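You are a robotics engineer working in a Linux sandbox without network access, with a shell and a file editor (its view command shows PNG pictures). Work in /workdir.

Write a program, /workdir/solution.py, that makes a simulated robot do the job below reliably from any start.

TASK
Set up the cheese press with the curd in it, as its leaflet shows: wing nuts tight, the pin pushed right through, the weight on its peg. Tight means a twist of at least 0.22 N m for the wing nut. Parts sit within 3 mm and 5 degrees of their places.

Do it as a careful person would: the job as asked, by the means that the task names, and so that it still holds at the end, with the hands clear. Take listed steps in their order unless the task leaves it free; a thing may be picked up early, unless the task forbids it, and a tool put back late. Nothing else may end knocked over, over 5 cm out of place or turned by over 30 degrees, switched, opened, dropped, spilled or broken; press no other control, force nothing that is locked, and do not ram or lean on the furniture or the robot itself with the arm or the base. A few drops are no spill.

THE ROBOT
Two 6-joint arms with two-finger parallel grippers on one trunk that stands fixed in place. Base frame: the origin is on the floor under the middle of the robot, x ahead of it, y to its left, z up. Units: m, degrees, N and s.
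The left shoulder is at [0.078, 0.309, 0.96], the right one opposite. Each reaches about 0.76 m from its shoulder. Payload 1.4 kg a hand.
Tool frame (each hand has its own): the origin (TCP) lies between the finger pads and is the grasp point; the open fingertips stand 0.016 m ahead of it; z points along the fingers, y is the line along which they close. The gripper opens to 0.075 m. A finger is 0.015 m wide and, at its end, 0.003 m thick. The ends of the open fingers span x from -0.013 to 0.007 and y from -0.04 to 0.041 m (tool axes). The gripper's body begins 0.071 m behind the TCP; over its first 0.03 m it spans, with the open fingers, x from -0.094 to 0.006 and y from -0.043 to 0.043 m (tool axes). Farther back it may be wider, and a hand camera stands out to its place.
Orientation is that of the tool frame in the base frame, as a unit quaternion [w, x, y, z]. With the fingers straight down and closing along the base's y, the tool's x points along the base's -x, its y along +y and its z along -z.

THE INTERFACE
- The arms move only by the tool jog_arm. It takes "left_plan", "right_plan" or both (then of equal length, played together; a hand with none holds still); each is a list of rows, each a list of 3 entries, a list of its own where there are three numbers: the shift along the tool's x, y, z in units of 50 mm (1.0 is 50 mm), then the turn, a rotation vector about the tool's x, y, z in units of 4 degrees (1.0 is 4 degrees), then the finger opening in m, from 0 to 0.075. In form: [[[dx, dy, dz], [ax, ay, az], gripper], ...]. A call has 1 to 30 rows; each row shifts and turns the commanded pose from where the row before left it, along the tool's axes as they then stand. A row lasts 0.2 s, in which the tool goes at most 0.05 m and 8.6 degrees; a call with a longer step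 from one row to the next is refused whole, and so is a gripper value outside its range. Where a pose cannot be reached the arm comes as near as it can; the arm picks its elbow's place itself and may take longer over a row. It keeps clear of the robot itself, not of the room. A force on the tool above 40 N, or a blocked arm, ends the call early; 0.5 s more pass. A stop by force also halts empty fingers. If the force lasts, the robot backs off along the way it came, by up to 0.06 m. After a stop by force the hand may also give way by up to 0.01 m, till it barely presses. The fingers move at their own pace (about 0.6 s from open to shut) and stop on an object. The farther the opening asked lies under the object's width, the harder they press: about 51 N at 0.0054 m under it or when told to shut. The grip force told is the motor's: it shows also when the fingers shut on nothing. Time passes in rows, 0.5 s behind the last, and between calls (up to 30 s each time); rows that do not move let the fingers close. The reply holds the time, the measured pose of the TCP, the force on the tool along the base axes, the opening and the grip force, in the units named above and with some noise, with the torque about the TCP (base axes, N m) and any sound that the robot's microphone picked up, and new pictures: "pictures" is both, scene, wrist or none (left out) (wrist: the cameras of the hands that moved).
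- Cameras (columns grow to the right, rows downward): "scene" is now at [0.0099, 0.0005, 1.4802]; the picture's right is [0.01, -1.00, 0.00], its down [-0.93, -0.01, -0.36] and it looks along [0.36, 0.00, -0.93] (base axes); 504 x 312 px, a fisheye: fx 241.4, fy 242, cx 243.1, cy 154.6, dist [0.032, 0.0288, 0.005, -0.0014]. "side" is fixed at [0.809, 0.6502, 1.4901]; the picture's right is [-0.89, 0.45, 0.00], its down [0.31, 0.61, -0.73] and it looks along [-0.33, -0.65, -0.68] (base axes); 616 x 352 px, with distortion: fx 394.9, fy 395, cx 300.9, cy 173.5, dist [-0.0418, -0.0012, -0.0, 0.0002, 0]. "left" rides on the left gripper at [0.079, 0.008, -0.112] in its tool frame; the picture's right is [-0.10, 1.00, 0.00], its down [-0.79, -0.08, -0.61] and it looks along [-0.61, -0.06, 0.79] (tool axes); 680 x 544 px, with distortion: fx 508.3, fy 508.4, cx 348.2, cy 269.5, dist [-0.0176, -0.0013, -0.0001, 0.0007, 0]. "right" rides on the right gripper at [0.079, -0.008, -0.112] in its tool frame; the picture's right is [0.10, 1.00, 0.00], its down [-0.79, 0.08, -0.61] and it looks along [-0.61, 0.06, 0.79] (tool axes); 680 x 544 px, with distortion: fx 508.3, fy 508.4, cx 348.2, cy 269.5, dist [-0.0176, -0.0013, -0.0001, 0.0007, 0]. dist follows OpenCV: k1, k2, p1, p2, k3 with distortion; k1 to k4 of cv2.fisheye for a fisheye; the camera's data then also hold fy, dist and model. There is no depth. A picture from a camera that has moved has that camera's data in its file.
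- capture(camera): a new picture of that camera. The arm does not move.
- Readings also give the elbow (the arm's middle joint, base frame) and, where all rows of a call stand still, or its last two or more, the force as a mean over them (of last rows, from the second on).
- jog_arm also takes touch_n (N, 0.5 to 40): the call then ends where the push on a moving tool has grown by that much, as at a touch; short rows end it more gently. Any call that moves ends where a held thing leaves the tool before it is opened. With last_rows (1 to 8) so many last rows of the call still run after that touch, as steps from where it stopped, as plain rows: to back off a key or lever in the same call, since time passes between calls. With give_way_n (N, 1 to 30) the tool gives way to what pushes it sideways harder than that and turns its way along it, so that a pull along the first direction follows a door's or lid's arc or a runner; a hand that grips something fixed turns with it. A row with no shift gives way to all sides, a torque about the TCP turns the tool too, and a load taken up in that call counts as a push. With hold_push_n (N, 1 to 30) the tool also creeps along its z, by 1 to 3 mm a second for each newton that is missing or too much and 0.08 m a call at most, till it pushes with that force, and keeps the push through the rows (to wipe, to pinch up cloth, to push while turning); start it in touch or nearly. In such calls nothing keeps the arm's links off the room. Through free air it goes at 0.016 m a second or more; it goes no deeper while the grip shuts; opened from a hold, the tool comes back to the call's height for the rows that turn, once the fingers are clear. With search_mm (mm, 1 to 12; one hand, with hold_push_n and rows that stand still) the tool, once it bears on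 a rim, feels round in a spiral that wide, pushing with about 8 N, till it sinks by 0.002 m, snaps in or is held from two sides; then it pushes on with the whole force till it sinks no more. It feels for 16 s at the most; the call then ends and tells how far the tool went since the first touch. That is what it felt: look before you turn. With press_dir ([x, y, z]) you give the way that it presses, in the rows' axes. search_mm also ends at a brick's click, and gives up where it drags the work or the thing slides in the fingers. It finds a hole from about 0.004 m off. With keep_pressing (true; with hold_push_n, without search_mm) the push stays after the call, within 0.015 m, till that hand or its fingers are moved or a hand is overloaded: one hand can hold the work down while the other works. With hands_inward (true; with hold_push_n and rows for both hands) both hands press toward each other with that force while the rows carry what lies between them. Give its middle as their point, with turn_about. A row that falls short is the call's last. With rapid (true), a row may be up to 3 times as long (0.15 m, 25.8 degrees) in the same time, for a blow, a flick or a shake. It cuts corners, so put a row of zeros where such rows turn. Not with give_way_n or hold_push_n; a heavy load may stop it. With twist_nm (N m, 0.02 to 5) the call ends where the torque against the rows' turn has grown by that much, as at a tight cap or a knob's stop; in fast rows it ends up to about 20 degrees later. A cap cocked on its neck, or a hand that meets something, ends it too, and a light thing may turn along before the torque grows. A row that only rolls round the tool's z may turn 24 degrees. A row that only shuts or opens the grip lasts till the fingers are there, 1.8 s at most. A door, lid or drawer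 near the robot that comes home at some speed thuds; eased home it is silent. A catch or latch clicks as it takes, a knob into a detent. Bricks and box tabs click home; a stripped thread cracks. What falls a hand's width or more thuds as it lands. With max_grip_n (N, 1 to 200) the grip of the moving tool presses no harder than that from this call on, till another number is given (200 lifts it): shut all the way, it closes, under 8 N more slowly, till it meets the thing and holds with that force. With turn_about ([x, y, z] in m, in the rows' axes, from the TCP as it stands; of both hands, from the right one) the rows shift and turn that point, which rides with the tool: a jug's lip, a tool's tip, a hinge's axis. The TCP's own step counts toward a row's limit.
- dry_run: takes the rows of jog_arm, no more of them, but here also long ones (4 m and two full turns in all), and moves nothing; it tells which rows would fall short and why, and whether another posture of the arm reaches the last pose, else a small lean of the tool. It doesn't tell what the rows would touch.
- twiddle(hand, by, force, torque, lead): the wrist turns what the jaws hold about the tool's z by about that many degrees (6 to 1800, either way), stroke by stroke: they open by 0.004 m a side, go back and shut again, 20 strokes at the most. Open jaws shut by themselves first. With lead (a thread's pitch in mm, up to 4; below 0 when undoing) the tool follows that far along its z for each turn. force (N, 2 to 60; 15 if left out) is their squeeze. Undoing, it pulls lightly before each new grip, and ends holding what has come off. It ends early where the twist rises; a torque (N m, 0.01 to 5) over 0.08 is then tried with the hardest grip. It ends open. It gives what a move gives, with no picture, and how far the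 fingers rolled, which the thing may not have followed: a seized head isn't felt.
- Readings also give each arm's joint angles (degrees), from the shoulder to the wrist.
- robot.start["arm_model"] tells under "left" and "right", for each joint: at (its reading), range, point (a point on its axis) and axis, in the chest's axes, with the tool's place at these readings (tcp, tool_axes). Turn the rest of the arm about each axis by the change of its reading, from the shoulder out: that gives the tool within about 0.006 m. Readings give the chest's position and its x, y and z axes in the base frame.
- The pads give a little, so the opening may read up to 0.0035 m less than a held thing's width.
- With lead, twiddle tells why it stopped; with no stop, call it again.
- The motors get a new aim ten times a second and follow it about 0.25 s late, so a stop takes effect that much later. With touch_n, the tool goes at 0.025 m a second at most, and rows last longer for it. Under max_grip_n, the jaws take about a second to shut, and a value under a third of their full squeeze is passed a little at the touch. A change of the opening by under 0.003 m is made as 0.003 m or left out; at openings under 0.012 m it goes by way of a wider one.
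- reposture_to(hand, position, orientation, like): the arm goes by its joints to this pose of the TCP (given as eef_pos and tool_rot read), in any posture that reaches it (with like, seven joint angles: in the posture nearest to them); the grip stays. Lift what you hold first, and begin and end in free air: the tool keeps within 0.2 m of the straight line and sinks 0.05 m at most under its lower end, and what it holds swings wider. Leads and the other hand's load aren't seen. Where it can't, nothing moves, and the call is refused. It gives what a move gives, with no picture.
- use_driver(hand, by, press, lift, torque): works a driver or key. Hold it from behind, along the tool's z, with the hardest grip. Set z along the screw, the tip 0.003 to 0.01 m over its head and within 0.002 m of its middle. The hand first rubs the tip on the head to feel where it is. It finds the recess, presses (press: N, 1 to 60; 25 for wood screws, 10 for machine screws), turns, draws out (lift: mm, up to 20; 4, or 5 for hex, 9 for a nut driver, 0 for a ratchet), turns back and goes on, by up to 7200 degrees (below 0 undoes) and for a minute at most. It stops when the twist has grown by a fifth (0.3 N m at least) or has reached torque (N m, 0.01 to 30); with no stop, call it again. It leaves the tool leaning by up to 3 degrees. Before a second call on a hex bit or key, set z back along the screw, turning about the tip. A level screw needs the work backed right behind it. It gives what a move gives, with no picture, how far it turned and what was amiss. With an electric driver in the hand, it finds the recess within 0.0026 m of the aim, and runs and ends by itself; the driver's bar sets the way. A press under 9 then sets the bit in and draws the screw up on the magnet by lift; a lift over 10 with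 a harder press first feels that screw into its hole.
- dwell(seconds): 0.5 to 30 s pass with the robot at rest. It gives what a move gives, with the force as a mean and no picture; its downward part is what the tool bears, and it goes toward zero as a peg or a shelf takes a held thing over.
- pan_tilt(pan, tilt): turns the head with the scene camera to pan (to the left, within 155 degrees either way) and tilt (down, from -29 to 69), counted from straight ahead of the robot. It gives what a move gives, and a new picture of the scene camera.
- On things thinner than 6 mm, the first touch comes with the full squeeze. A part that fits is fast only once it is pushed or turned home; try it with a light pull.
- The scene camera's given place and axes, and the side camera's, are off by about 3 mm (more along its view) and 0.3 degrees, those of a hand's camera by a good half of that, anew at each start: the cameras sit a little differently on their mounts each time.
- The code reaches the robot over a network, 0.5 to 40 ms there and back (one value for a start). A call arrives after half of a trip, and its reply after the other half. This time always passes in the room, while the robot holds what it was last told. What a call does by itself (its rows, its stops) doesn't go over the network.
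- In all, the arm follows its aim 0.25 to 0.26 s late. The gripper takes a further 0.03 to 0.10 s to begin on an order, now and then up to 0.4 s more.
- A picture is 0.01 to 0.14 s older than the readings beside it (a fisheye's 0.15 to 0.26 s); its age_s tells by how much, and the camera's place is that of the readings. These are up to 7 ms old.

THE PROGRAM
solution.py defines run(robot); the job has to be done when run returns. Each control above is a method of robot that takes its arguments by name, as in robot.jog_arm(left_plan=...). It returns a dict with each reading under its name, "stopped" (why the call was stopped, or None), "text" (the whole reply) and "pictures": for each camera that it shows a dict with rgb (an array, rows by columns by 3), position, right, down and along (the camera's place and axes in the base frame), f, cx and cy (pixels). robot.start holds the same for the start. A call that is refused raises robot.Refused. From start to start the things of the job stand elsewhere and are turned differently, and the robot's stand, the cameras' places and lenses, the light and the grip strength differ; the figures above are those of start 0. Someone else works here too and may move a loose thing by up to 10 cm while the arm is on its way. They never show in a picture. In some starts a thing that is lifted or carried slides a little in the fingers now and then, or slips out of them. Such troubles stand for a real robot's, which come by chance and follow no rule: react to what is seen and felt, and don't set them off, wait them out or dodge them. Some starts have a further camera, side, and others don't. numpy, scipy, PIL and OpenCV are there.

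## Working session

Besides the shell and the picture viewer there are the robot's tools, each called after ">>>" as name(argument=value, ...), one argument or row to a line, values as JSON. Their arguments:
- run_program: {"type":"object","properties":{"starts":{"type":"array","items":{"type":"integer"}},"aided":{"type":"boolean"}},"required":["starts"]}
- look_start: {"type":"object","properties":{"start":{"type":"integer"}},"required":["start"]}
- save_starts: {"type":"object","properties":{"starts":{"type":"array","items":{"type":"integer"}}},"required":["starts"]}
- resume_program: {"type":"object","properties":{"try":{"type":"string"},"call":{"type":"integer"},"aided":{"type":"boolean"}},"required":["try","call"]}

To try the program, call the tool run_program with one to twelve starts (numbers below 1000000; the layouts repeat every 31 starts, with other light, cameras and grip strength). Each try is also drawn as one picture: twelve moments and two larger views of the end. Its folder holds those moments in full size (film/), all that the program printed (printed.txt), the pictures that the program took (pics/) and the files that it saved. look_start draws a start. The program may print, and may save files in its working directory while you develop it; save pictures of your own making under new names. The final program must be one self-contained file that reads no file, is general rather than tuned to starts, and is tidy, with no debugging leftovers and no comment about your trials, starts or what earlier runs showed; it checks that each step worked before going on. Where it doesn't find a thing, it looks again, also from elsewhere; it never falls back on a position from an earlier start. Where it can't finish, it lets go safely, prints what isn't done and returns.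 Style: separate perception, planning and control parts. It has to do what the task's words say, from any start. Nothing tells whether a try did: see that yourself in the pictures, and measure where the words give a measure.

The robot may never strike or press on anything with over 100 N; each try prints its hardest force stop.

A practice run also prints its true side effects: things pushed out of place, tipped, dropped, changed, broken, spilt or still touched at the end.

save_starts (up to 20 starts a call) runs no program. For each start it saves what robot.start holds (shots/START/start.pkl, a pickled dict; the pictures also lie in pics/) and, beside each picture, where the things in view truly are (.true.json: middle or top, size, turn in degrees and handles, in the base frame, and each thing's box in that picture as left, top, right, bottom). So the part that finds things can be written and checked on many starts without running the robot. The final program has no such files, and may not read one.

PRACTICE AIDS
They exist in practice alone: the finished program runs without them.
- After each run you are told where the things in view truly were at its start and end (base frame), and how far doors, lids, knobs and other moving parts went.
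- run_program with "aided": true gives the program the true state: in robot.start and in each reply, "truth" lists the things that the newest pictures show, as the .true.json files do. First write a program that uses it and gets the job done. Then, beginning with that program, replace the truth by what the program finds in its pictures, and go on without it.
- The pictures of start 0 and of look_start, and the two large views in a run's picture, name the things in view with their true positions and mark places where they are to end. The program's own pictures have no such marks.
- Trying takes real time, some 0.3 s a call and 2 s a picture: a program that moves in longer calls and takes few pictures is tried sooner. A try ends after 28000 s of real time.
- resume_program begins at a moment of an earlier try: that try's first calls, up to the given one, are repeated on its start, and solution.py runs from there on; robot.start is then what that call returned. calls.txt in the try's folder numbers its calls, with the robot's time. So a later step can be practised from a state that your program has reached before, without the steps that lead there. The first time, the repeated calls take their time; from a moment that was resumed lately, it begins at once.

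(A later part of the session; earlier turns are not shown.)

```bash
cd /workdir && awk '/13plunger/{f=1} /14lever/{f=0} f' runs/058_start110/log.txt | grep -v 'stroke 15\|catch' | sed 's/  */ /g; s/ base \[.*//; s/ lever fit//' | cut -c1-130 | head -64
```

```text
2195 == CK 13plunger call 1160 cpu 564
2207 inspect lever True at [ 588. -383.5 769. ] yaw 67.1 tilt 0.0
2207 plan lever right pinch 0 cost 7.6 tilt 15
2216 stroke 28 miss [-0.4 2.9 -2.2]
2218 stroke 28 miss [ 2. -0.3 4.5]
2220 stroke 28 miss [-0.2 -0.7 -2.5]
2223 stroke 0 miss [ 1.3 -0.3 1.8]
2223 reach True miss [-1. 0.8 -3. ]
2225 grip right gap 13.4 force 36.1
2241 anchor left moved [-0.1 0.3 -1.9] lag [-0.2 -1.8 0. ] [-0.2 -1.7 -0.4]
2241 v358 0.65/0.71 lift 39.5/22 aside [-0.8 -0.4 0. ] tilt 3.4 inhand [ 0.9 0.1 -1.8][-0.2 -3.4 0.3]
2249 v359 0.76/0.77 lift 39.9/22 aside [-2. -0.9 0. ] tilt 3.4 inhand [ 0.5 0.2 -1.8][-0.8 -3.4 -0.1]
2249 cross v359 0.76/0.77 angle 39 from [-2. -0.9 39.9] to [-2.2 -0.5 39.9] tool [-1.1 -0.3 0.1]
2254 v360 0.75/0.76 lift 33.7/22 aside [0.5 0.4 0. ] tilt 2.8 inhand [ 0.2 0.3 -1.9][-0.4 -3.4 0.1]
2258 stroke 11 miss [-0.8 0.6 -0.8]
2258 v361 0.80/0.79 lift 28.4/22 aside [-0.6 -0.1 0. ] tilt 1.3 inhand [ 0.4 0.3 -2. ][-0.7 -3.4 -0.1]
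2262 stroke 0 miss [0.2 0.1 3.4]
2265 scrub
2265 v362 0.80/0.77 lift 21.7/22 aside [0. 0.3 0. ] tilt 1.1 inhand [-0. 0.2 -2.1][-0.8 -4.3 -0. ]
2271 v363 0.71/0.79 lift 33.9/22 aside [ 1.4 -0.3 0. ] tilt 2.0 inhand [-0.1 0.2 -1.8][-0.9 -4.4 -0.1]
2275 stroke 11 miss [-0.2 -0.2 -1. ]
2275 v364 0.79/0.79 lift 28.3/22 aside [-0.6 -0.1 0. ] tilt 1.6 inhand [ 0. 0.2 -2.1][-0.9 -4.4 -0.1]
2279 stroke 0 miss [-0.1 0.6 3.3]
2282 scrub
2282 v365 0.80/0.79 lift 21.5/22 aside [-0.5 0.8 0. ] tilt 0.3 inhand [ 0.2 0.3 -2.1][-0.8 -4.6 -0.1]
2290 v366 0.67/0.69 lift 32.1/22 aside [0.1 1.2 0. ] tilt 1.1 inhand [ 0.7 0.2 -1.2][ 0.1 -5. 0.5]
2290 cross v366 0.67/0.69 angle 41 from [ 0.1 1.2 32.1] to [-0.6 0.7 32.5] tool [-0.5 0.4 -0.1]
2295 v367 0.65/0.69 lift 31.6/22 aside [ 0.8 -0.3 0. ] tilt 2.8 inhand [ 1.3 0.3 -1.4][ 0.3 -4.8 0.5]
2299 stroke 11 miss [ 0.5 -0.4 -1.2]
2299 v368 0.61/0.67 lift 27.6/22 aside [ 0.7 -0.1 0. ] tilt 1.6 inhand [ 1. 0.2 -1.2][ 0.1 -5.1 0.5]
2304 stroke 0 miss [-1.1 2.1 2.5]
2306 scrub
2306 v369 0.62/0.67 lift 21.2/22 aside [-3. 1.7 0. ] tilt 1.5 inhand [-0.2 0.3 -0.6][ 0.4 -6.5 0.7]
2311 v370 0.58/0.69 lift 21.7/22 aside [2.5 3. 0. ] tilt 1.6 inhand [ 1.1 0. -2.5][-1.1 -5.2 -0. ]
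2318 v371 0.68/0.68 lift 32.7/22 aside [ 1. -0.1 0. ] tilt 2.8 inhand [ 0.8 0. -2.4][-1.3 -5.4 -0. ]
2322 stroke 11 miss [ 0.2 0.8 -0.2]
2322 v372 0.67/0.74 lift 29.0/22 aside [0.3 0.2 0. ] tilt 1.9 inhand [ 1.3 0.1 -2.4][-1. -5.4 0. ]
2326 stroke 0 miss [-1.2 -2. 3.6]
2329 scrub
2329 v373 0.71/0.70 lift 21.2/22 aside [ 0.9 -0.4 0. ] tilt 1.4 inhand [ 1.4 0.2 -1.3][-0.1 -6.2 0.5]
2334 v374 0.68/0.63 lift 21.2/22 aside [0.5 1.4 0. ] tilt 2.1 inhand [ 1.2 0.2 -1.3][ 0.7 -6.3 0.8]
2340 v375 0.67/0.61 lift 33.2/22 aside [-2.4 -0.4 0. ] tilt 3.1 inhand [ 0.9 0.2 -1.1][ 0.3 -6.7 0.7]
2344 stroke 11 miss [ 0.9 -0.9 -0.3]
2344 v376 0.64/0.72 lift 28.7/22 aside [ 1.6 -2.9 0. ] tilt 3.9 inhand [ 1.4 0.1 -2.7][-1.1 -5.1 -0. ]
2348 stroke 11 miss [ 0.7 0.3 -1.2]
2348 v377 0.67/0.69 lift 28.3/22 aside [-0.5 -0.7 0. ] tilt 2.0 inhand [ 0.6 0. -2.2][-1.2 -6.2 0. ]
2352 stroke 0 miss [-0.6 -1.1 3.9]
2355 scrub
2355 v378 0.67/0.69 lift 21.9/22 aside [ 1. -2. 0.] tilt 0.7 inhand [ 1.5 0. -2.2][-1.3 -5.8 -0.1]
2364 v379 0.78/0.68 lift 35.3/22 aside [ 0.8 -1.1 0. ] tilt 2.0 inhand [ 0.9 0.3 -1.3][ 0.2 -5.9 0.4]
2364 cross v379 0.78/0.68 angle 39 from [ 0.8 -1.1 35.3] to [ 0.6 -1. 35.5] tool [ 0.9 0.4 -0.1]
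2369 v380 0.77/0.75 lift 33.8/22 aside [-0.6 1. 0. ] tilt 3.8 inhand [ 0.8 0.2 -1.7][-0.8 -5.7 -0.1]
2373 stroke 11 miss [-0.1 -0.4 -0.2]
2373 v381 0.77/0.79 lift 28.9/22 aside [ 0.3 -0.7 0. ] tilt 2.0 inhand [ 1.6 0.3 -1.2][-0.9 -5.8 -0.1]
2377 stroke 0 miss [-0.2 -1.6 2.9]
2380 scrub
2380 v382 0.81/0.67 lift 20.4/22 aside [-0.6 -0.6 0. ] tilt 1.7 inhand [ 0.8 0.3 -1.5][ 0.2 -6.2 0.4]
2384 v383 0.81/0.72 lift 21.0/22 aside [1.6 0.7 0. ] tilt 0.1 inhand [ 1.3 0.2 -1.1][-1. -6.4 -0.1]
2390 v384 0.77/0.76 lift 33.0/22 aside [-1.3 0. 0. ] tilt 2.5 inhand [ 0.9 0.2 -1.8][-0.8 -6.1 -0.1]
2394 stroke 11 miss [0.3 0.4 0.8]
2394 v385 0.75/0.79 lift 29.8/22 aside [-0.5 -0. 0. ] tilt 1.9 inhand [ 1.2 0.2 -1.7][-0.9 -6.1 -0.1]
2398 stroke 0 miss [-1.6 -2.8 3.2]
2401 scrub
2401 v386 0.78/0.77 lift 21.5/22 aside [-0.6 -2.5 0. ] tilt 0.3 inhand [ 0.8 0.3 -1.5][-0.9 -6.5 -0.1]
```

```bash
cd /workdir && export OMP_NUM_THREADS=1 OPENBLAS_NUM_THREADS=1 && cat > tmp/e8.py <<'EOF'
import sys; sys.path.insert(0,'dev')
from ed import *
sub('52','''    Left to itself, the part makes the turn of its tipping, and may stick at any of the lifts.
''','''    Left to itself, the part makes the turn of its tipping, and may stick at any of the lifts. With a cant,
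    it comes in rolled about its length, one edge first.
''')
sub('52','''tipping=np.eye(4), lifts=(0,)):''','''tipping=np.eye(4), lifts=(0,), cant=0):''')
sub('52','''        self.push, self.slack, self.spread, self.tipping = push, slack, spread, tipping
''','''        self.push, self.slack, self.spread, self.tipping, self.cant = push, slack, spread, tipping, cant
''')
sub('52','''(0.009, 0, 0.039))),''','''(0.009, 0, 0.039)), cant=9 * DEG),''')
sub('52','''seat.drops[drop], [thing.parent]
''','''seat.drops[drop], [thing.parent]
        upright = shift(self.way() * seat.depth) @ host.pose() @ self.home
        canted = upright @ turn(np.outer(both(seat.cant), X)) @ inverse(thing.local())
        self.cant = both(seat.cant)[np.argmax(space.chain.spare(space.chain.solve(canted)))]
''')
sub('52','''        return self.host.pose() @ shift(self.seat.way * lift) @ self.home
''','''        roll = self.cant * np.clip(2 * lift / self.seat.depth - 0.6, 0, 1)
        return self.host.pose() @ shift(self.seat.way * lift) @ self.home @ turn(X * roll)

    def low_side(self):
        """The direction to the lower edge of a canted part."""
        return -np.sign(self.cant) * self.host.pose()[:3, 1]
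''')
sub('80','''        self.rig.stroke(arm, stroke, tool())
        if seat.push:
''','''        side = docking.low_side()
        self.rig.stroke(arm, stroke, shift(-side * 0.003) @ tool())
        if seat.cant:
            self.rig.haul(arm, shift(-side * 0.003) @ tool(), shift(side * 0.004) @ tool(), 1.3 * side + seat.push * stroke.way, MM)
        elif seat.push:
''')
sub('80','''        """Lines the part up in front of its fit and makes the stroke that brings it in."""''','''        """Lines the part up in front of its fit and makes the stroke that brings it in.

        A canted part lands to one side, and is slid across till its lower edge meets the wall of the fit.
        """''')
EOF
python tmp/e8.py; cat > dev/x_fork.py <<'EOF'
def run(robot):
    job, label, extra = begin(robot); st = job.steps(); steps = st[:3] + st[7:10]; Job.TRIES = 2; h, sc = job.hands, job.scene
    while job.done < len(steps) and job.attempt(*steps[job.done]):
        job.done += 1
    seat = next(s for s in job.seats if s.kind == 'lever')
    if label != 'held':
        arm = job.fetch(seat); checkpoint('held')
    arm = h.arms[sc.all('lever')[0].parent]
    h.present(arm, seat); d = h.docking; out = []
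    for k in range(8):
        if k == 4: d.cant = -d.cant
        h.enter(arm); a = h.measure(); lift, aside = h.sink(arm)
        out.append('%.0f/%.0f' % (a[0] / MM, lift / MM)); say('TRY', k, d.cant / DEG, out[-1])
        h.rig.ease(arm, d.tool(lift), d.tool(0.034)); h.measure()
    say('END', *out)
EOF
./build.sh dev/harness.py dev/x_fork.py; grep -n "^def both" -A3 src/00_head.py; grep -n "def spare" -A4 src/15_chain.py
```

```text
244:def both(half):
245-    return -half, half
246-
247-
94:    def spare(self, joints):
95-        """The least angle left to a joint's end; the elbow stays bent."""
96-        room = np.minimum(joints - self.limits[:, 0], self.limits[:, 1] - joints).min(axis=-1)
97-        return np.nan_to_num(np.minimum(room, joints[..., 2] - 24 * DEG), nan=-np.pi)
98-
```

>>> run_program(
  starts=[110,112],
)

```text
start 110: the program crashed; ended at 438 s after 274 calls; force stops 0; side effects: none; picture: runs/069_start110/film.png
truly, at the start (base frame, m): cheese press base middle [0.457, 0.008, 0.817], turned -9.0 degrees; whey dish middle [0.596, 0.38, 0.759], turned -73.0 degrees; cheese mould middle [0.557, 0.19, 0.776], turned 9.0 degrees; cheese curd middle [0.457, 0.35, 0.77], turned 59.0 degrees; round follower middle [0.309, 0.428, 0.76], turned 4.0 degrees; press pillar middle [0.433, 0.199, 0.796], turned 9.0 degrees; press pillar middle [0.54, 0.259, 0.796], turned 10.0 degrees; press bridge middle [0.486, -0.334, 0.78], turned -85.0 degrees; press plunger middle [0.441, 0.149, 0.769], turned 70.0 degrees; press lever middle [0.586, -0.386, 0.769], turned 67.0 degrees; pivot pin middle [0.292, -0.318, 0.758], turned 2.0 degrees; iron weight middle [0.336, -0.495, 0.76], turned 143.0 degrees; wing nut middle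 [0.381, -0.22, 0.759], turned 85.0 degrees; wing nut middle [0.393, -0.344, 0.759], turned 163.0 degrees; curd board middle [0.455, 0.292, 0.753], turned -87.0 degrees; lever board middle [0.452, -0.337, 0.745], turned -85.0 degrees
truly, at the end (base frame, m): cheese press base middle [0.409, -0.061, 0.817], turned -27.0 degrees; whey dish middle [0.596, 0.38, 0.759], turned -73.0 degrees; cheese mould middle [0.557, 0.19, 0.776], turned 9.0 degrees; cheese curd middle [0.457, 0.35, 0.77], turned 59.0 degrees; round follower middle [0.309, 0.428, 0.76], turned 4.0 degrees; press pillar middle [0.299, -0.006, 0.814], turned -37.0 degrees; press pillar middle [0.457, -0.085, 0.814], turned -41.0 degrees; press bridge middle [0.378, -0.045, 0.89], turned -27.0 degrees; press plunger middle [0.441, 0.149, 0.769], turned 70.0 degrees; press lever middle [0.586, -0.386, 0.769], turned 67.0 degrees; pivot pin middle [0.292, -0.318, 0.758], turned 2.0 degrees; iron weight middle [0.336, -0.495, 0.76], turned 143.0 degrees; wing nut middle [0.381, -0.22, 0.759], turned 85.0 degrees; wing nut middle [0.393, -0.344, 0.759], turned 163.0 degrees; lever board middle [0.452, -0.337, 0.745], turned -85.0 degrees; cheese press leaflet middle [0.815, -0.273, 0.873], turned -87.0 degrees
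Traceback (most recent call last):
  File "solution.py", line 3566, in run
    arm = job.fetch(seat); checkpoint('held')
  File "solution.py", line 3343, in fetch
    elif hands.pick(thing, take):
         ~~~~~~~~~~^^^^^^^^^^^^^
  File "solution.py", line 2827, in pick
    there = self.reach_for(arm, thing, take)
  File "solution.py", line 3517, in g
    r = f(self, *a, **k); s = show(self, r, *a, **k)
  File "solution.py", line 2804, in reach_for
    self.rig.stroke(arm, stroke, tool())
    ~~~~~~~~~~~~~~~^^^^^^^^^^^^^^^^^^^^^
  File "solution.py", line 3517, in g
    r = f(self, *a, **k); s = show(self, r, *a, **k)
  File "solution.py", line 2604, in stroke
    last = arm.reaching(run_up[0])
  File "solution.py", line 2432, in reaching
    raise Trouble(f"the {self.hand} arm does not reach")
<run_path>.Trouble: the right arm does not reach <<module>>run>fetch>pick>reach_for>stroke>reaching>

start 112: the program ran to its end; ended at 737 s after 496 calls; force stops 0; side effects: press lever is still touched; picture: runs/069_start112/film.png
truly, at the start (base frame, m): cheese press base middle [0.476, 0.069, 0.817], turned -151.0 degrees; whey dish middle [0.349, 0.475, 0.759], turned -96.0 degrees; cheese mould middle [0.662, 0.472, 0.773], turned -85.0 degrees; cheese curd middle [0.454, 0.526, 0.767], turned -108.0 degrees; round follower middle [0.532, 0.367, 0.763], turned 8.0 degrees; press pillar middle [0.398, 0.198, 0.753], turned 179.0 degrees; press pillar middle [0.33, 0.362, 0.796], turned 147.0 degrees; press bridge middle [0.564, -0.258, 0.78], turned -89.0 degrees; press plunger middle [0.398, 0.306, 0.779], turned 168.0 degrees; press lever middle [0.669, -0.343, 0.769], turned -118.0 degrees; pivot pin middle [0.43, -0.242, 0.758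], turned -175.0 degrees; iron weight middle [0.395, -0.388, 0.764], turned -113.0 degrees; wing nut middle [0.477, -0.187, 0.759], turned 7.0 degrees; wing nut middle [0.495, -0.224, 0.759], turned -179.0 degrees; curd board middle [0.486, 0.385, 0.753], turned -91.0 degrees; lever board middle [0.529, -0.259, 0.745], turned -89.0 degrees
truly, at the end (base frame, m): cheese press base middle [0.436, 0.073, 0.817], turned -125.0 degrees; whey dish middle [0.349, 0.475, 0.759], turned -96.0 degrees; cheese mould middle [0.662, 0.472, 0.773], turned -85.0 degrees; cheese curd middle [0.454, 0.527, 0.767], turned -108.0 degrees; round follower middle [0.532, 0.367, 0.763], turned 8.0 degrees; press pillar middle [0.506, 0.173, 0.814], turned 55.0 degrees; press pillar middle [0.405, 0.029, 0.814], turned 99.0 degrees; press bridge middle [0.456, 0.101, 0.89], turned -125.0 degrees; press plunger middle [0.398, 0.306, 0.779], turned 168.0 degrees; press lever middle [0.421, 0.046, 0.954], turned -125.0 degrees; pivot pin middle [0.43, -0.242, 0.758], turned -175.0 degrees; iron weight middle [0.395, -0.388, 0.764], turned -113.0 degrees; wing nut middle [0.477, -0.187, 0.759], turned 7.0 degrees; wing nut middle [0.495, -0.224, 0.759], turned -179.0 degrees; curd board middle [0.486, 0.385, 0.753], turned -91.0 degrees; lever board middle [0.529, -0.259, 0.745], turned -89.0 degrees
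END 19/19 15/15 17/17 19/19 15/15 15/14 15/15 14/14
```

```bash
cd /workdir; for s in 110 112; do echo == $s; grep '!!' runs/069_start$s/log.txt | cut -c1-200; awk '/CK held/{f=1} f' runs/069_start$s/log.txt | awk '/haul/{g=1} g{print} /TRY/{g=0}' | grep -v 'catch\|TRY' | sed 's/  */ /g; s/ inhand.*//; s/ lever fit [0-9./]*//; s/ tip.*//; s/^[0-9]* //; s/^v[0-9]* //; s/ -\?0\. \]/]/; s/\/22 aside//' | tr '\n' ' ' | sed 's/haul/\nhaul/g' | cut -c1-220; echo; done
```

```text
== 110

== 112

haul miss [-2.2 1.2 -0.4] lift 19.1 [ 0.8 -4.6] tilt 8.2 lift 18.9 [ 0.8 -4.6] tilt 8.2 
haul miss [-3.4 -1.4 -3.6] lift 14.9 [ 3.4 -4.3] tilt 8.4 lift 14.7 [ 3.5 -4.4] tilt 8.3 
haul miss [-1.5 1.2 -1.9] lift 17.4 [-0. -4.6] tilt 8.7 lift 17.2 [-0. -4.5] tilt 8.7 
haul miss [-2.3 1.8 -1. ] lift 18.6 [-0.1 -4.7] tilt 8.0 lift 18.6 [-0.1 -4.7] tilt 8.0 
haul miss [ 1.3 -1.1 -1.8] lift 15.3 [0.2 4.3] tilt 7.9 lift 15.0 [0.2 4.2] tilt 7.8 
haul miss [ 1.4 -1.5 -1.8] lift 15.5 [0.1 4.3] tilt 8.1 lift 14.0 [0.1 3.9] tilt 8.2 
haul miss [ 1.8 -0.9 -2.2] lift 15.2 [-0.2 4.4] tilt 8.1 lift 15.0 [-0.3 4.7] tilt 8.2 
haul miss [ 0.6 -1.7 -2.4] lift 13.7 [0.7 4.4] tilt 8.4 lift 13.6 [0.6 4.5] tilt 8.4 
```

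```bash
cd /workdir; ls; ls src dev; wc -l src/*; cat build.sh; ls -d runs/* 2>/dev/null | tail -20
```

```text
__pycache__
build.sh
ck
dev
lg
pics
pl
runs
shots
solution.py
src
start0
tmp
dev:
dry.py
ed.py
fake.py
harness.py
hlib.py
hv.py
lib.py
plot.py
viz.py
x_always.py
x_cache.py
x_ctl.py
x_ctl2.py
x_ctl3.py
x_ctl4.py
x_ctl5.py
x_curd.py
x_curd2.py
x_curd3.py
x_drop.py
x_fork.py
x_guard.py
x_lever.py
x_nut.py
x_nut2.py
x_pin.py
x_pin2.py
x_run.py
x_survey.py
x_t.py
xlib.py

src:
00_head.py
10_parts.py
15_chain.py
20_frames.py
22_view.py
24_search.py
26_scene.py
50_space.py
52_moves.py
70_rig.py
80_hands.py
90_job.py
   288 src/00_head.py
   119 src/10_parts.py
    98 src/15_chain.py
   166 src/20_frames.py
   274 src/22_view.py
   306 src/24_search.py
   259 src/26_scene.py
   181 src/50_space.py
   640 src/52_moves.py
   322 src/70_rig.py
   555 src/80_hands.py
   217 src/90_job.py
  3425 total
#!/bin/bash
# usage: build.sh [extra files...]  -> solution.py (src + extras); lib.py is src only
cd /workdir; cat src/*.py > dev/lib.py; cat src/*.py dev/harness.py > dev/hlib.py; cat src/*.py "$@" > solution.py; python -m py_compile solution.py
runs/058_start120
runs/058_start122
runs/058_start142
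runs/058_start92
runs/058_start98
runs/059_start110
runs/060_start110
runs/061_start98
runs/062_start122
runs/062_start29
runs/062_start60
runs/062_start91
runs/063_start98
runs/064_start29
runs/065_start29
runs/066_start29
runs/067_start29
runs/068_start29
runs/069_start110
runs/069_start112
```

```bash
cd /workdir; cat src/80_hands*
```

```text
class Hands:
    """What the two hands can do with the things of a scene."""

    PARK = np.array([-22, 4, 98, 75, 90, 0]) * DEG

    def __init__(self, robot):
        self.rig, self.docking = Rig(robot), None
        self.arms = self.rig.arms
        self.scene = Scene({hand: arm.limb for hand, arm in self.arms.items()})

    def space(self, arm, **options):
        return Space(self.scene, arm.hand, self.rig.postures(), **options)

    def partner(self, arm):
        return self.arms[other_than(arm.hand)]

    def move(self, arm, joints, close=()):
        """Goes round what is in the way."""
        probes, ends, detours = hand_probes(arm.opening or arm.gap, self.scene.held(arm.hand)), (arm.joints(), joints), []
        space = self.space(arm, close=[*close, *self.nearby(arm, probes)])
        for _ in range(3):
            if stops := space.route(*ends, probes, detours=detours):
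                return self.rig.travel(arm, stops)
            detours = [stop for end in ends for stop in space.detours(end, probes)]
        raise Trouble(f"the {arm.hand} arm finds no free way")

    def nearby(self, arm, probes):
        points = carry(arm.tool(), probes)
        return [thing for thing in self.scene.things if thing.parent not in HANDS
                and thing.shape.distance(carry(inverse(thing.pose()), points)).min() < 0.01]

    def park(self, *arms):
        for arm in arms or self.arms.values():
            if effort(arm.joints(), self.PARK) > 0.15:
                self.move(arm, self.PARK)

    def parked(self):
        """The postures of the arms when they are out of each other's way."""
        return {hand: Posture(arm.limb, self.PARK, 0, WIDE_OPEN) for hand, arm in self.arms.items()}

    # ---- Looking ----

    def look_round(self, count):
        """Pictures of the whole table from both hands, taken from above whatever may stand on it."""
        scene, views = self.scene, []
        cells = np.pad(scene.cells(0.03), ((0, 0), (0, 1)), constant_values=TABLE_TOP + 0.02)
        middle = np.mean([board.middle()[1] for board in scene.all("board")])
        for hand, arm in self.arms.items():
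            arm.opening = WIDE_OPEN
            own = cells[((cells[:, 1] - middle) * arm.limb.side > -0.12) & (cells[:, 0] < 0.77)]
            for joints in survey_postures(self.space(arm), self.rig.lenses[hand], own, arm.joints(), count, scene.rng):
                with contextlib.suppress(Trouble):
                    self.move(arm, joints)
                    views.append(self.rig.look(hand))
            self.park(arm)
        return views

    def watch(self, arm, points, eyes, distances, later=(), screens=()):
        """Takes the hand's camera to where it shows the points, across the way in which the eyes look."""
        probes = hand_probes(WIDE_OPEN)
        if self.space(arm).room(arm.joints()[None], probes)[0] < 0.02:
            self.park(arm)
        arm.opening, screens = WIDE_OPEN, [*screens, *self.partner(arm).posture.bodies()]
        for joints in viewpoints(self.space(arm, later=later), self.rig.lenses[arm.hand], points, screens, eyes,
                                 self.scene.rng, distances)[:10]:
            if self.space(arm).route(arm.joints(), joints, probes, [0.018]):
                try:
                    self.move(arm, joints)
                    return True
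                except Trouble:
                    self.park(arm)
        return False

    def looks(self, thing, radius):
        """Yields views of a thing and of this much room round it: from two sides, and then from three.

        The mould is not looked at from beside its wall, since that does not show which end is open.
        """
        middle, views = thing.middle(), []
        arm = min(self.arms.values(), key=lambda arm: (bool(self.scene.held(arm.hand)), norm(arm.chain.foot - middle)))
        self.park(self.partner(arm))
        points = np.vstack([carry(thing.pose(), at_most(thing.shape.sparse, 24)[0]),
                            middle + grid(*[both(radius / 2)] * 2, [0])])
        screens = [(t.shape, t.pose(self.rig.postures())) for t in self.scene.besides(thing) if t.kind != "board"]
        far = 0.2 + 0.6 * (radius + thing.shape.reach)
        eyes = 2 * list(middle + thing.pose()[:3, :2].T) if thing.kind == "mould" else []
        for count in range(3):
            if self.watch(arm, points, eyes, (far, far + 0.1), screens=screens):
                views.append(self.rig.look(arm.hand))
                eyes.append(views[-1].pose()[:3, 3])
            if count and views:
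                yield views

    def inspect(self, thing, radius):
        """Looks for a thing within a radius of where it was."""
        return any(self.scene.locate(thing, views, radius) > least
                   for views, least in zip(self.looks(thing, radius), (0.55, 0.4)))

    def examine(self, seat):
        """Looks whether a part that is not known to be elsewhere is in its seat.

        If it does not show, one that might be fast there is forgotten rather than pulled at.
        """
        scene = self.scene
        seat.thing = thing = Thing(seat.kind, seat.guesses[0], seat.spread)
        thing.assume(thing.guess, seat.spread, scene.all(seat.host)[0], seat.foci.mean(axis=0))
        if sum(other.kind == seat.kind for other in scene.besides(thing)) == COUNTS[seat.kind]:
            return False
        found = any(scene.discover(thing, seat.guesses, views)
                    for views in self.looks(thing.parent if seat.host == "lever" else thing, 0.04))
        if not found and seat.kind in ("nut", "pin"):
            scene.things = scene.besides(thing)
        return found

    # ---- Taking and letting go ----

    def track(self, arm, thing):
        """Looks at a thing in front of the hand; False if it is no longer there."""
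        views = [self.rig.look(arm.hand)]
        if thing.parent:
            self.scene.catch(*self.scene.all("base"), views, self.scene.press())
        return self.scene.catch(thing, views) > 0.33

    def reach_for(self, arm, thing, take):
        """Brings the open fingers round a thing; False if it is no longer where it was."""
        def tool():
            return thing.pose() @ take.take

        def miss(short):
            return norm(carry(arm.tool(), stroke.focus) - carry(stroke.before(tool(), short), stroke.focus))

        def there():
            return self.track(arm, thing) and (thing.parent or norm(thing.middle() - planned) < 0.016)

        if not self.scene.held(other_than(arm.hand)):
            self.park(self.partner(arm))
        arm.opening, planned = take.pinch.opening, thing.middle()
        self.move(arm, arm.reaching(tool() @ shift(-Z * BACK)), [thing])
        if not there():
            return False
        thing.recentre()
        stroke = Stroke(arm.chain, tool(), tool()[:3, 2], grid([0], both(arm.opening / 2), [FINGERTIP]), 0.028)
        for allowed in np.linspace(2, 4, 8) * MM:
            self.rig.stroke(arm, stroke, tool(), stroke.length)
            if not there():
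                return False
            if miss(stroke.length) < allowed + MM:
                near = allowed + max(take.pinch.width - 0.025, 0) / 20
                self.rig.stroke(arm, stroke, tool())
                if near < miss(0) < near + 0.003:
                    self.rig.settle(arm, tool())
                arrived = miss(0) < near
                if not self.track(arm, thing) or miss(0) < allowed + arrived * take.pinch.width / 15:
                    return True
                self.rig.glide(arm, stroke.before(tool(), BACK))
        raise Trouble(f"the fingers do not get round the {thing.kind}")

    def holds(self, arm):
        """Whether the hand's camera shows its part between the fingers."""
        thing = self.scene.held(arm.hand)
        return self.scene.catch(thing, [self.rig.look(arm.hand)], [thing]) > 0.25

    def seize(self, arm, thing, take):
        tool = arm.tool()
        self.rig.grip(arm, 0, SQUEEZE.get(thing.kind, 25))
        take.attach(thing, tool, arm.gap)

    def pick(self, thing, take):
        """Takes a thing and lifts it; False if it is no longer where it was."""
        arm = self.arms[take.hand]
        self.scene.failed_takes.append(thing.pose() @ take.take)
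        there = self.reach_for(arm, thing, take)
        if there:
            tool, lying = arm.tool(), thing.pose()
            self.seize(arm, thing, take)
            arm.burden = BURDEN.get(thing.kind, 0)
            self.rig.advance(arm, Z * BACK, 0.008)
            if not self.holds(arm) or carry(thing.local(), thing.pivot)[2] > 0.006:
                self.rig.glide(arm, shift(Z * 0.003) @ tool)
                thing.assume(lying, FREE)
                self.let_go(arm)
                raise Trouble(f"the {thing.kind} is not in the hand as it should be")
        self.scene.failed_takes.pop()
        return there

    def let_go(self, arm, in_air=False):
        """Eases the grip, opens the fingers a little and draws them back; what is to fall straight is let go at once."""
        width, arm.burden = arm.gap, 0
        if not in_air:
            self.rig.relax(arm)
        for spare in (0.003, 0.006, 0.009, 0.016) if width > 0.04 and not in_air else (0.016,):
            self.rig.grip(arm, min(WIDE_OPEN, width + spare))
        self.rig.advance(arm, -0.035 * arm.tool()[:3, 2], 0.007)

    def put_down(self, arm, stage):
        thing = self.scene.held(arm.hand)
        costs = stage.table(self.space(arm, close=self.scene.press()), inverse(thing.local())[None], arm.gap)[0]
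        if costs.min() == np.inf:
            raise Trouble(f"the {thing.kind} cannot be put down as it is held")
        pose = stage.poses[np.argmin(costs)]
        tool = shift(-Z * 0.002) @ pose @ inverse(thing.local())
        self.move(arm, arm.reaching(shift(Z * 0.032) @ tool), [thing])
        stroke = Stroke(arm.chain, tool, -Z, carry(thing.local(), thing.shape.middle)[None], 0.016)
        self.rig.stroke(arm, stroke, tool, stroke.length)
        self.scene.follow([self.rig.look(arm.hand)], [thing])
        self.rig.stroke(arm, stroke, shift(-Z * 0.002) @ pose @ inverse(thing.local()))
        thing.assume(pose, FREE)
        self.let_go(arm)

    def drag(self, base, take, way, after):
        """Pulls the base by a rod, unless it is no longer where it was."""
        arm = self.arms[take.hand]
        if not self.reach_for(arm, base, take):
            return
        self.rig.grip(arm, 0, SQUEEZE["base"])
        last = shift(way) @ arm.tool()
        self.rig.haul(arm, arm.tool(), last, 5 * unit(way))
        base.assume(levelled(shift((arm.tool() - last)[:3, 3]) @ after), LEVEL)
        self.let_go(arm)

    def rake(self, thing, take, shifts):
        """Draws a part nearer by its top, unless it is no longer where it was."""
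        arm = self.arms[take.hand]
        if self.reach_for(arm, thing, take):
            stops = shift(np.cumsum([0 * Z, -Z * Raking.HOVER, *shifts], axis=0)) @ arm.tool()
            for first, last, press in zip(stops, stops[1:], (2, 5.5, 5.5)):
                self.rig.haul(arm, first, last, -press * Z, 0.005)
            self.rig.relax(arm)
            self.rig.advance(arm, Z * BACK)
            thing.assume(shift(shifts[0] + shifts[1] / 2) @ thing.pose(), FREE)

    # ---- Fitting parts ----

    def dock(self, arm, seat):
        scene, seat.tried = self.scene, True
        self.docking = Docking(self.space(arm, close=scene.press()), scene.held(arm.hand), scene.all(seat.host)[0],
                               seat, arm.gap)
        return self.docking

    def present(self, arm, seat):
        """Brings the held part in front of its seat."""
        docking = self.dock(arm, seat)
        self.move(arm, arm.reaching(docking.tool(seat.depth + 0.02)), self.scene.press())
        if not self.holds(arm):
            raise Trouble(f"the {docking.thing.kind} has slipped")
        self.rig.glide(arm, docking.tool(seat.depth + 0.015))
        self.attend(arm)
        self.cross_check(arm)

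    def attend(self, arm, *earlier):
        """Brings the other hand's camera to where it sees the part meet its fit, but not as in the earlier views."""
        scene, docking, postures, watcher = self.scene, self.docking, self.rig.postures(), self.partner(arm)
        last = docking.tool(docking.drop)
        later = np.nan_to_num(arm.chain.solve(np.array([last, last @ shift(-Z * 0.035)])))
        screens = [(t.shape, t.pose(postures)) for t in scene.press() + [docking.thing]]
        eyes = [arm.limb.camera.pose(postures)[:3, 3]] + 2 * [view.pose()[:3, 3] for view in earlier]
        for last_try in (False, False, True):
            watching = self.watch(watcher, docking.sights(scene.press()), eyes, (0.22, 0.48), later, screens)
            docking.eyes = HANDS if watching else [arm.hand]
            with contextlib.suppress(() if last_try else Trouble):
                return self.measure(14)
            eyes.append(watcher.limb.camera.pose(self.rig.postures())[:3, 3])

    def cross_check(self, arm):
        """Watches the part from a second side, since one camera cannot tell how far off it is."""
        watcher = self.partner(arm)
        if watcher.hand in self.docking.eyes:
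            earlier = self.rig.look(watcher.hand)
            self.attend(arm, earlier)
            self.scene.triangulate(self.docking.thing, earlier, [self.rig.look(hand) for hand in self.docking.eyes])

    def measure(self, reach=8):
        """Looks how the held part stands to its seat."""
        scene, thing = self.scene, self.docking.thing
        views = [self.rig.look(hand) for hand in self.docking.eyes]
        things, doubts = scene.press() + [thing], scene.shifting(self.docking.host) + [thing]
        scene.follow(views, doubts, things, (reach, reach // 2))
        for doubted in doubts:
            if scene.catch(doubted, views, things) < (0.45 if doubted.kind == "base" else 0.22):
                raise Trouble(f"the {doubted.kind} is not where it should be")
        scene.follow(views, things, things, (3, 3))
        return self.docking.errors(self.rig.postures())

    def enter(self, arm):
        """Lines the part up in front of its fit and makes the stroke that brings it in.

        A canted part lands to one side, and is slid across till its lower edge meets the wall of the fit.
        """
        def tool():
            return shift(docking.trim) @ docking.tool(max(seat.depth - seat.entry, docking.drop - 0.5 * MM))

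        docking, seat = self.docking, self.docking.seat
        stroke = Stroke(arm.chain, tool(), -docking.way(), carry(docking.thing.local(), seat.foci), seat.entry + 0.011)
        self.rig.stroke(arm, stroke, tool(), seat.entry + 0.011)
        self.measure()
        for allowed in np.linspace(1, 1.8, 4) * MM + norm(docking.trim):
            self.rig.stroke(arm, stroke, tool(), seat.entry + 0.007)
            if self.measure()[1] < allowed:
                break
        side = docking.low_side()
        self.rig.stroke(arm, stroke, shift(-side * 0.003) @ tool())
        if seat.cant:
            self.rig.haul(arm, shift(-side * 0.003) @ tool(), shift(side * 0.004) @ tool(), 1.3 * side + seat.push * stroke.way, MM)
        elif seat.push:
            self.rig.scrub(arm, tool(), stroke.focus, stroke.way, seat.push)

    def sink(self, arm):
        """Works the part along its fit for as long as it goes, only a little at a time till it is surely in."""
        docking, depth = self.docking, self.docking.seat.depth
        last, (lift, aside, _) = depth + 0.5 * MM, self.measure()
        while docking.drop + 0.0015 < lift < last - MM and aside < docking.leeway(lift, 0.003):
            bite, size = (0.06, 1) if lift < depth - 0.004 else (0.007, 0.8)
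            self.rig.ease(arm, docking.tool(lift), docking.tool(max(docking.drop - 0.003, lift - bite)), 0.003, size)
            last, (lift, aside, _) = lift, self.measure()
        return lift, aside

    def insert(self, arm):
        """Brings the part in, as far as it is to go before it is let go."""
        depth, end = self.docking.seat.depth, self.docking.drop
        for count, allowed in enumerate(np.linspace(1.8, 3, 8) * MM):
            if count in (2, 5):
                self.cross_check(arm)
            self.enter(arm)
            lift, aside = self.sink(arm)
            if lift < end + np.clip((depth - end) / 5, 0.002, 0.006) and aside < self.docking.leeway(lift, allowed):
                return
            self.docking.missed(self.rig.postures(), self.scene.rng)
            self.back_out(arm)
        raise Trouble(f"the {self.docking.thing.kind} does not go into its place")

    def back_out(self, arm):
        docking, depth = self.docking, self.docking.seat.depth
        if docking.thing.kind == "pin" and docking.errors(self.rig.postures())[0] < depth - 0.003:
            self.wriggle(arm, depth)
        lift, aside, _ = docking.errors(self.rig.postures())
        if lift < depth + 0.01 and aside < 0.02:
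            self.rig.advance(arm, docking.way() * (depth + 0.012 - lift))

    def leave(self, arm):
        """Lets go of a part in its seat, and looks whether it stays there."""
        docking, self.docking = self.docking, None
        docking.settle(self.rig.postures())
        try:
            self.let_go(arm, docking.drop > 0)
        except Trouble:
            self.park(self.partner(arm), arm)
        if not self.scene.confirm(docking.thing, [self.rig.look(hand) for hand in docking.eyes]):
            raise Trouble(f"the {docking.thing.kind} does not sit well")
        docking.seat.thing = docking.thing

    # ---- The curd ----

    def peer(self, arm, curd):
        """Looks down into the mould; tells the ways from the curd to the mould's axis and to that of the press."""
        scene, mould, (base,) = self.scene, curd.parent, self.scene.all("base")
        rim = carry(mould.pose() @ symmetries("mould"), np.array([27, 0, 36]) * MM)
        if self.watch(arm, rim, [], (0.19, 0.27), screens=[(mould.shape, mould.pose())]):
            views = [self.rig.look(arm.hand)]
            scene.catch(base, views, scene.press())
            scene.follow(views, [base, mould.parent, mould], scene.press())
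            scene.catch(curd, views, scene.press())
        return ([mould.middle(), carry(base.pose(), X * PRESS_AXIS * MM)] - curd.middle()) * [1, 1, 0]

    def nudge(self, curd, take, vector):
        """Slides the curd by its top."""
        arm, tool = self.arms[take.hand], curd.pose() @ take.take
        arm.opening = take.pinch.opening
        tool = shift(Z * (carry(curd.pose(), take.pinch.point) - carry(tool, hand_probes(arm.opening)).min(axis=0))) @ tool
        self.move(arm, arm.reaching(shift(Z * 0.04) @ tool), self.scene.press())
        stroke = Stroke(arm.chain, tool, -Z, Z[None] * FINGERTIP, 0.016)
        for short in (stroke.length, 0.004):
            self.rig.stroke(arm, stroke, tool, short)
        self.rig.rub(arm, tool, vector)
        self.rig.advance(arm, Z * 0.035)

    # ---- The pin ----

    def wriggle_rows(self, arm, push):
        lift = self.docking.errors(self.rig.postures())[0]
        return arm.wriggle_rows(self.docking.tool(lift), self.docking.pose(lift)[:3, 3], -push * self.docking.way())

    def wriggle(self, arm, end):
        """Twists the pin along its tight fit to a lift, or as far as it goes; a plain push would shove the press.

        Tells the last lift at which the pin has been seen in line with its hole.
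        """
        lift, aside, _ = self.measure()
        sense, lifts = 1 if end < self.docking.seat.depth else -1, [np.inf]
        while aside < np.interp(self.docking.seat.depth - lift, [0.001, 0.004], [0.002, 0.004]):
            lifts.append(lift)
            if sense * (lift - end) < 0 or len(lifts) > 4 and sense * (lifts[-4] - lift) < MM:
                break
            self.rig.send({arm: self.wriggle_rows(arm, sense * PIN_PUSH)})
            lift, aside, _ = self.measure()
        self.rig.relax(arm)
        return lifts[-1]

    def start_pin(self, arm):
        """Brings the pin through the first cheek of the fork, up to the lever."""
        for count in range(8):
            if count in (2, 5):
                self.cross_check(arm)
            self.enter(arm)
            if self.wriggle(arm, AT_LEVER) < self.docking.seat.depth - 0.004:
                return
            self.docking.missed(self.rig.postures(), self.scene.rng)
            self.back_out(arm)
        raise Trouble("the pin does not find the hole in the fork")

    def thread_lever(self, arm):
        """The other hand holds the lever level, and shifts it to and fro till the pin finds its hole."""
        def level(shifts):
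            lowered = shift(np.outer(shifts, X) - Z * MM) @ turn(-Y * 1.2 * DEG, seat.foci[0])
            return bridge.pose() @ seat.pose @ lowered @ inverse(lever.local())

        helper, (lever,), bridge = self.partner(arm), self.scene.all("lever"), self.docking.host
        seat = seat_of("lever")
        take = Levelling(self.scene, self.rig.postures(), helper.hand).best(arm.joints())
        if not self.reach_for(helper, lever, take):
            raise Trouble("the lever is not in its fork")
        try:
            self.rig.grip(helper, 0, 10)
            lever.assume(inverse(helper.tool()) @ lever.pose(), spread_of(0.6, 0.3), helper.hand, seat.foci[0])
            self.scene.follow([self.rig.look(helper.hand)], [lever])
            for sweep in np.minimum(np.arange(7) * 0.75, 3) * MM:
                self.rig.settle(helper, level([0])[0])
                centres = helper.centres(level(sweep * np.sin(np.linspace(0, 2 * np.pi, 24))))
                self.rig.send({arm: self.wriggle_rows(arm, PIN_PUSH), helper: helper.hum_rows(centres, 0.9)})
                if self.measure()[0] < IN_LEVER:
                    break
        finally:
            threaded = self.docking.errors(self.rig.postures())[0] < IN_LEVER
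            lever.assume(seat.pose if threaded else seat.tipping @ seat.pose, PINNED if threaded else seat.spread,
                         bridge, seat.foci[0])
            self.let_go(helper)

    def work_pin(self, arm):
        """Works the pin on through the lever and into the second cheek, as far as that goes well."""
        with contextlib.suppress(Trouble):
            for _ in range(3):
                if self.docking.errors(self.rig.postures())[0] > IN_LEVER:
                    with contextlib.suppress(Trouble):
                        self.thread_lever(arm)
                    self.attend(arm)
                if self.wriggle(arm, IN_CHEEK) < IN_SPAN:
                    break

    def insert_pin(self, arm):
        pin = self.docking.thing
        pin.assume(pin.local(), spread_of(0.7, [0.6, 2, 0.6]), arm.hand, pin.pivot)
        self.start_pin(arm)
        pin.assume(pin.local(), spread_of(0.7, [0.6, 1, 0.6]), arm.hand, pin.pivot)
        self.work_pin(arm)

    def resume_pin(self, seat, take):
        """Takes a pin that still stands far out of the fork by its head again, and works it on."""
        arm, pin = self.arms[take.hand], seat.thing
        if self.reach_for(arm, pin, take):
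            self.seize(arm, pin, take)
            pin.assume(pin.local(), spread_of(0.7, 0.6), arm.hand, pin.pivot)
            try:
                self.dock(arm, seat)
                self.attend(arm)
                self.work_pin(arm)
            finally:
                self.docking = None
                pin.assume(pin.pose(self.rig.postures()), LOCATED)
                self.let_go(arm)

    def squeeze_pin(self, seat, take):
        """Presses the pin home between the fingers, which puts no load on the press."""
        arm, bridge, lift = self.arms[take.hand], seat.thing.parent, seat.lift()
        if self.reach_for(arm, bridge, take):
            tool = arm.tool()
            try:
                self.rig.grip(arm, take.pinch.width + 0.002, 200)
                for closed in np.arange(0.002, lift + 0.011, 0.004):
                    arm.opening = take.pinch.width - closed
                    self.rig.glide(arm, shift(bridge.pose()[:3, 1] * min(closed - 0.002, lift) / 2) @ tool)
            finally:
                bridge.assume(seat_of("bridge").pose, SEATED, bridge.parent, bridge.pivot)
                self.let_go(arm)

    # ---- The wing nuts ----

    def screw(self, nut, take, angle):
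        """One stroke on a nut; True once it is down on the bridge and tight."""
        arm, rig = self.arms[take.hand], self.rig
        if not self.reach_for(arm, nut, take):
            raise Trouble("the nut is not on its rod")
        rig.grip(arm, 0, 200 if by_tips(take) and thread_left(nut) < LAST_TURN else 20)
        if arm.gap < take.pinch.width - 0.006:
            self.let_go(arm)
            return False
        start, gap, axis = arm.tool(), thread_left(nut), pose_of(nut.parent.pose()[:3, :3], nut.pose()[:3, 3])
        tight = rig.wind(arm, axis, angle, (7.4 if gap > LAST_TURN else 3.5) * DEG, 0.2) and gap < 2 * LAST_TURN
        if tight:
            rig.grip(arm, 0, 200)
            rig.relax(arm)
            tight = rig.wind(arm, axis, 18 * DEG, 0.8 * DEG, FIRM_TWIST)
        turned = -rotation_vector(arm.tool() @ inverse(start))[2]
        turned = (turned + np.pi / 2) % (2 * np.pi) - np.pi / 2
        nut.assume(nut.local() @ shift(-Z * turned * PITCH * MM / (2 * np.pi)) @ turn(-Z * turned), ON_THREAD, nut.parent)
        self.let_go(arm)
        self.track(arm, nut)
        return tight

    # ---- The weight ----

    def swing_lever(self, weight, take, vector):
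        """Takes the weight's load off the lever, and shifts both sideways."""
        arm, lever = self.arms[take.hand], weight.parent
        if self.reach_for(arm, weight, take):
            tool = shift(vector + Z * MM) @ arm.tool() @ shift(Y * carry(inverse(arm.tool()), weight.middle()))
            try:
                self.rig.grip(arm, 0, SQUEEZE["weight"])
                arm.burden = BURDEN["weight"]
                self.rig.ease(arm, arm.tool(), tool, MM, 1.2)
                self.rig.ease(arm, tool, shift((tool - arm.tool())[:3, 3] * [0.8, 0.8, 0]) @ tool, MM, 1.2)
            finally:
                lever.assume(seat_of("lever").pose, PINNED, lever.parent, lever.pivot)
                self.let_go(arm)

    # ---- After a mishap ----

    def disengage(self):
        """Takes the hands away from whatever they touch; a part that is still held stays in its hand."""
        for arm in sorted(self.arms.values(), key=lambda arm: bool(self.scene.held(arm.hand))):
            thing = self.scene.held(arm.hand)
            with contextlib.suppress(Trouble):
                if thing and not self.holds(arm) and arm.gap < 0.003:
                    self.scene.things.remove(thing)
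                    self.let_go(arm)
                elif thing and self.docking:
                    self.docking.eyes = [arm.hand]
                    self.back_out(arm)
                elif not thing and not arm.opening:
                    self.let_go(arm)
            with contextlib.suppress(Trouble):
                self.park(arm)
        self.docking = None
        self.park()

    def unload(self, arm):
        """Puts the held part on a free place: as it should stand if that can be done, else as it is held."""
        thing = self.scene.held(arm.hand)
        mover = Mover(self.scene, self.rig.postures(), thing)
        try:
            self.put_down(arm, mover.staging())
        except Trouble:
            if not thing.parent:
                raise
            self.put_down(arm, mover.as_held())
```

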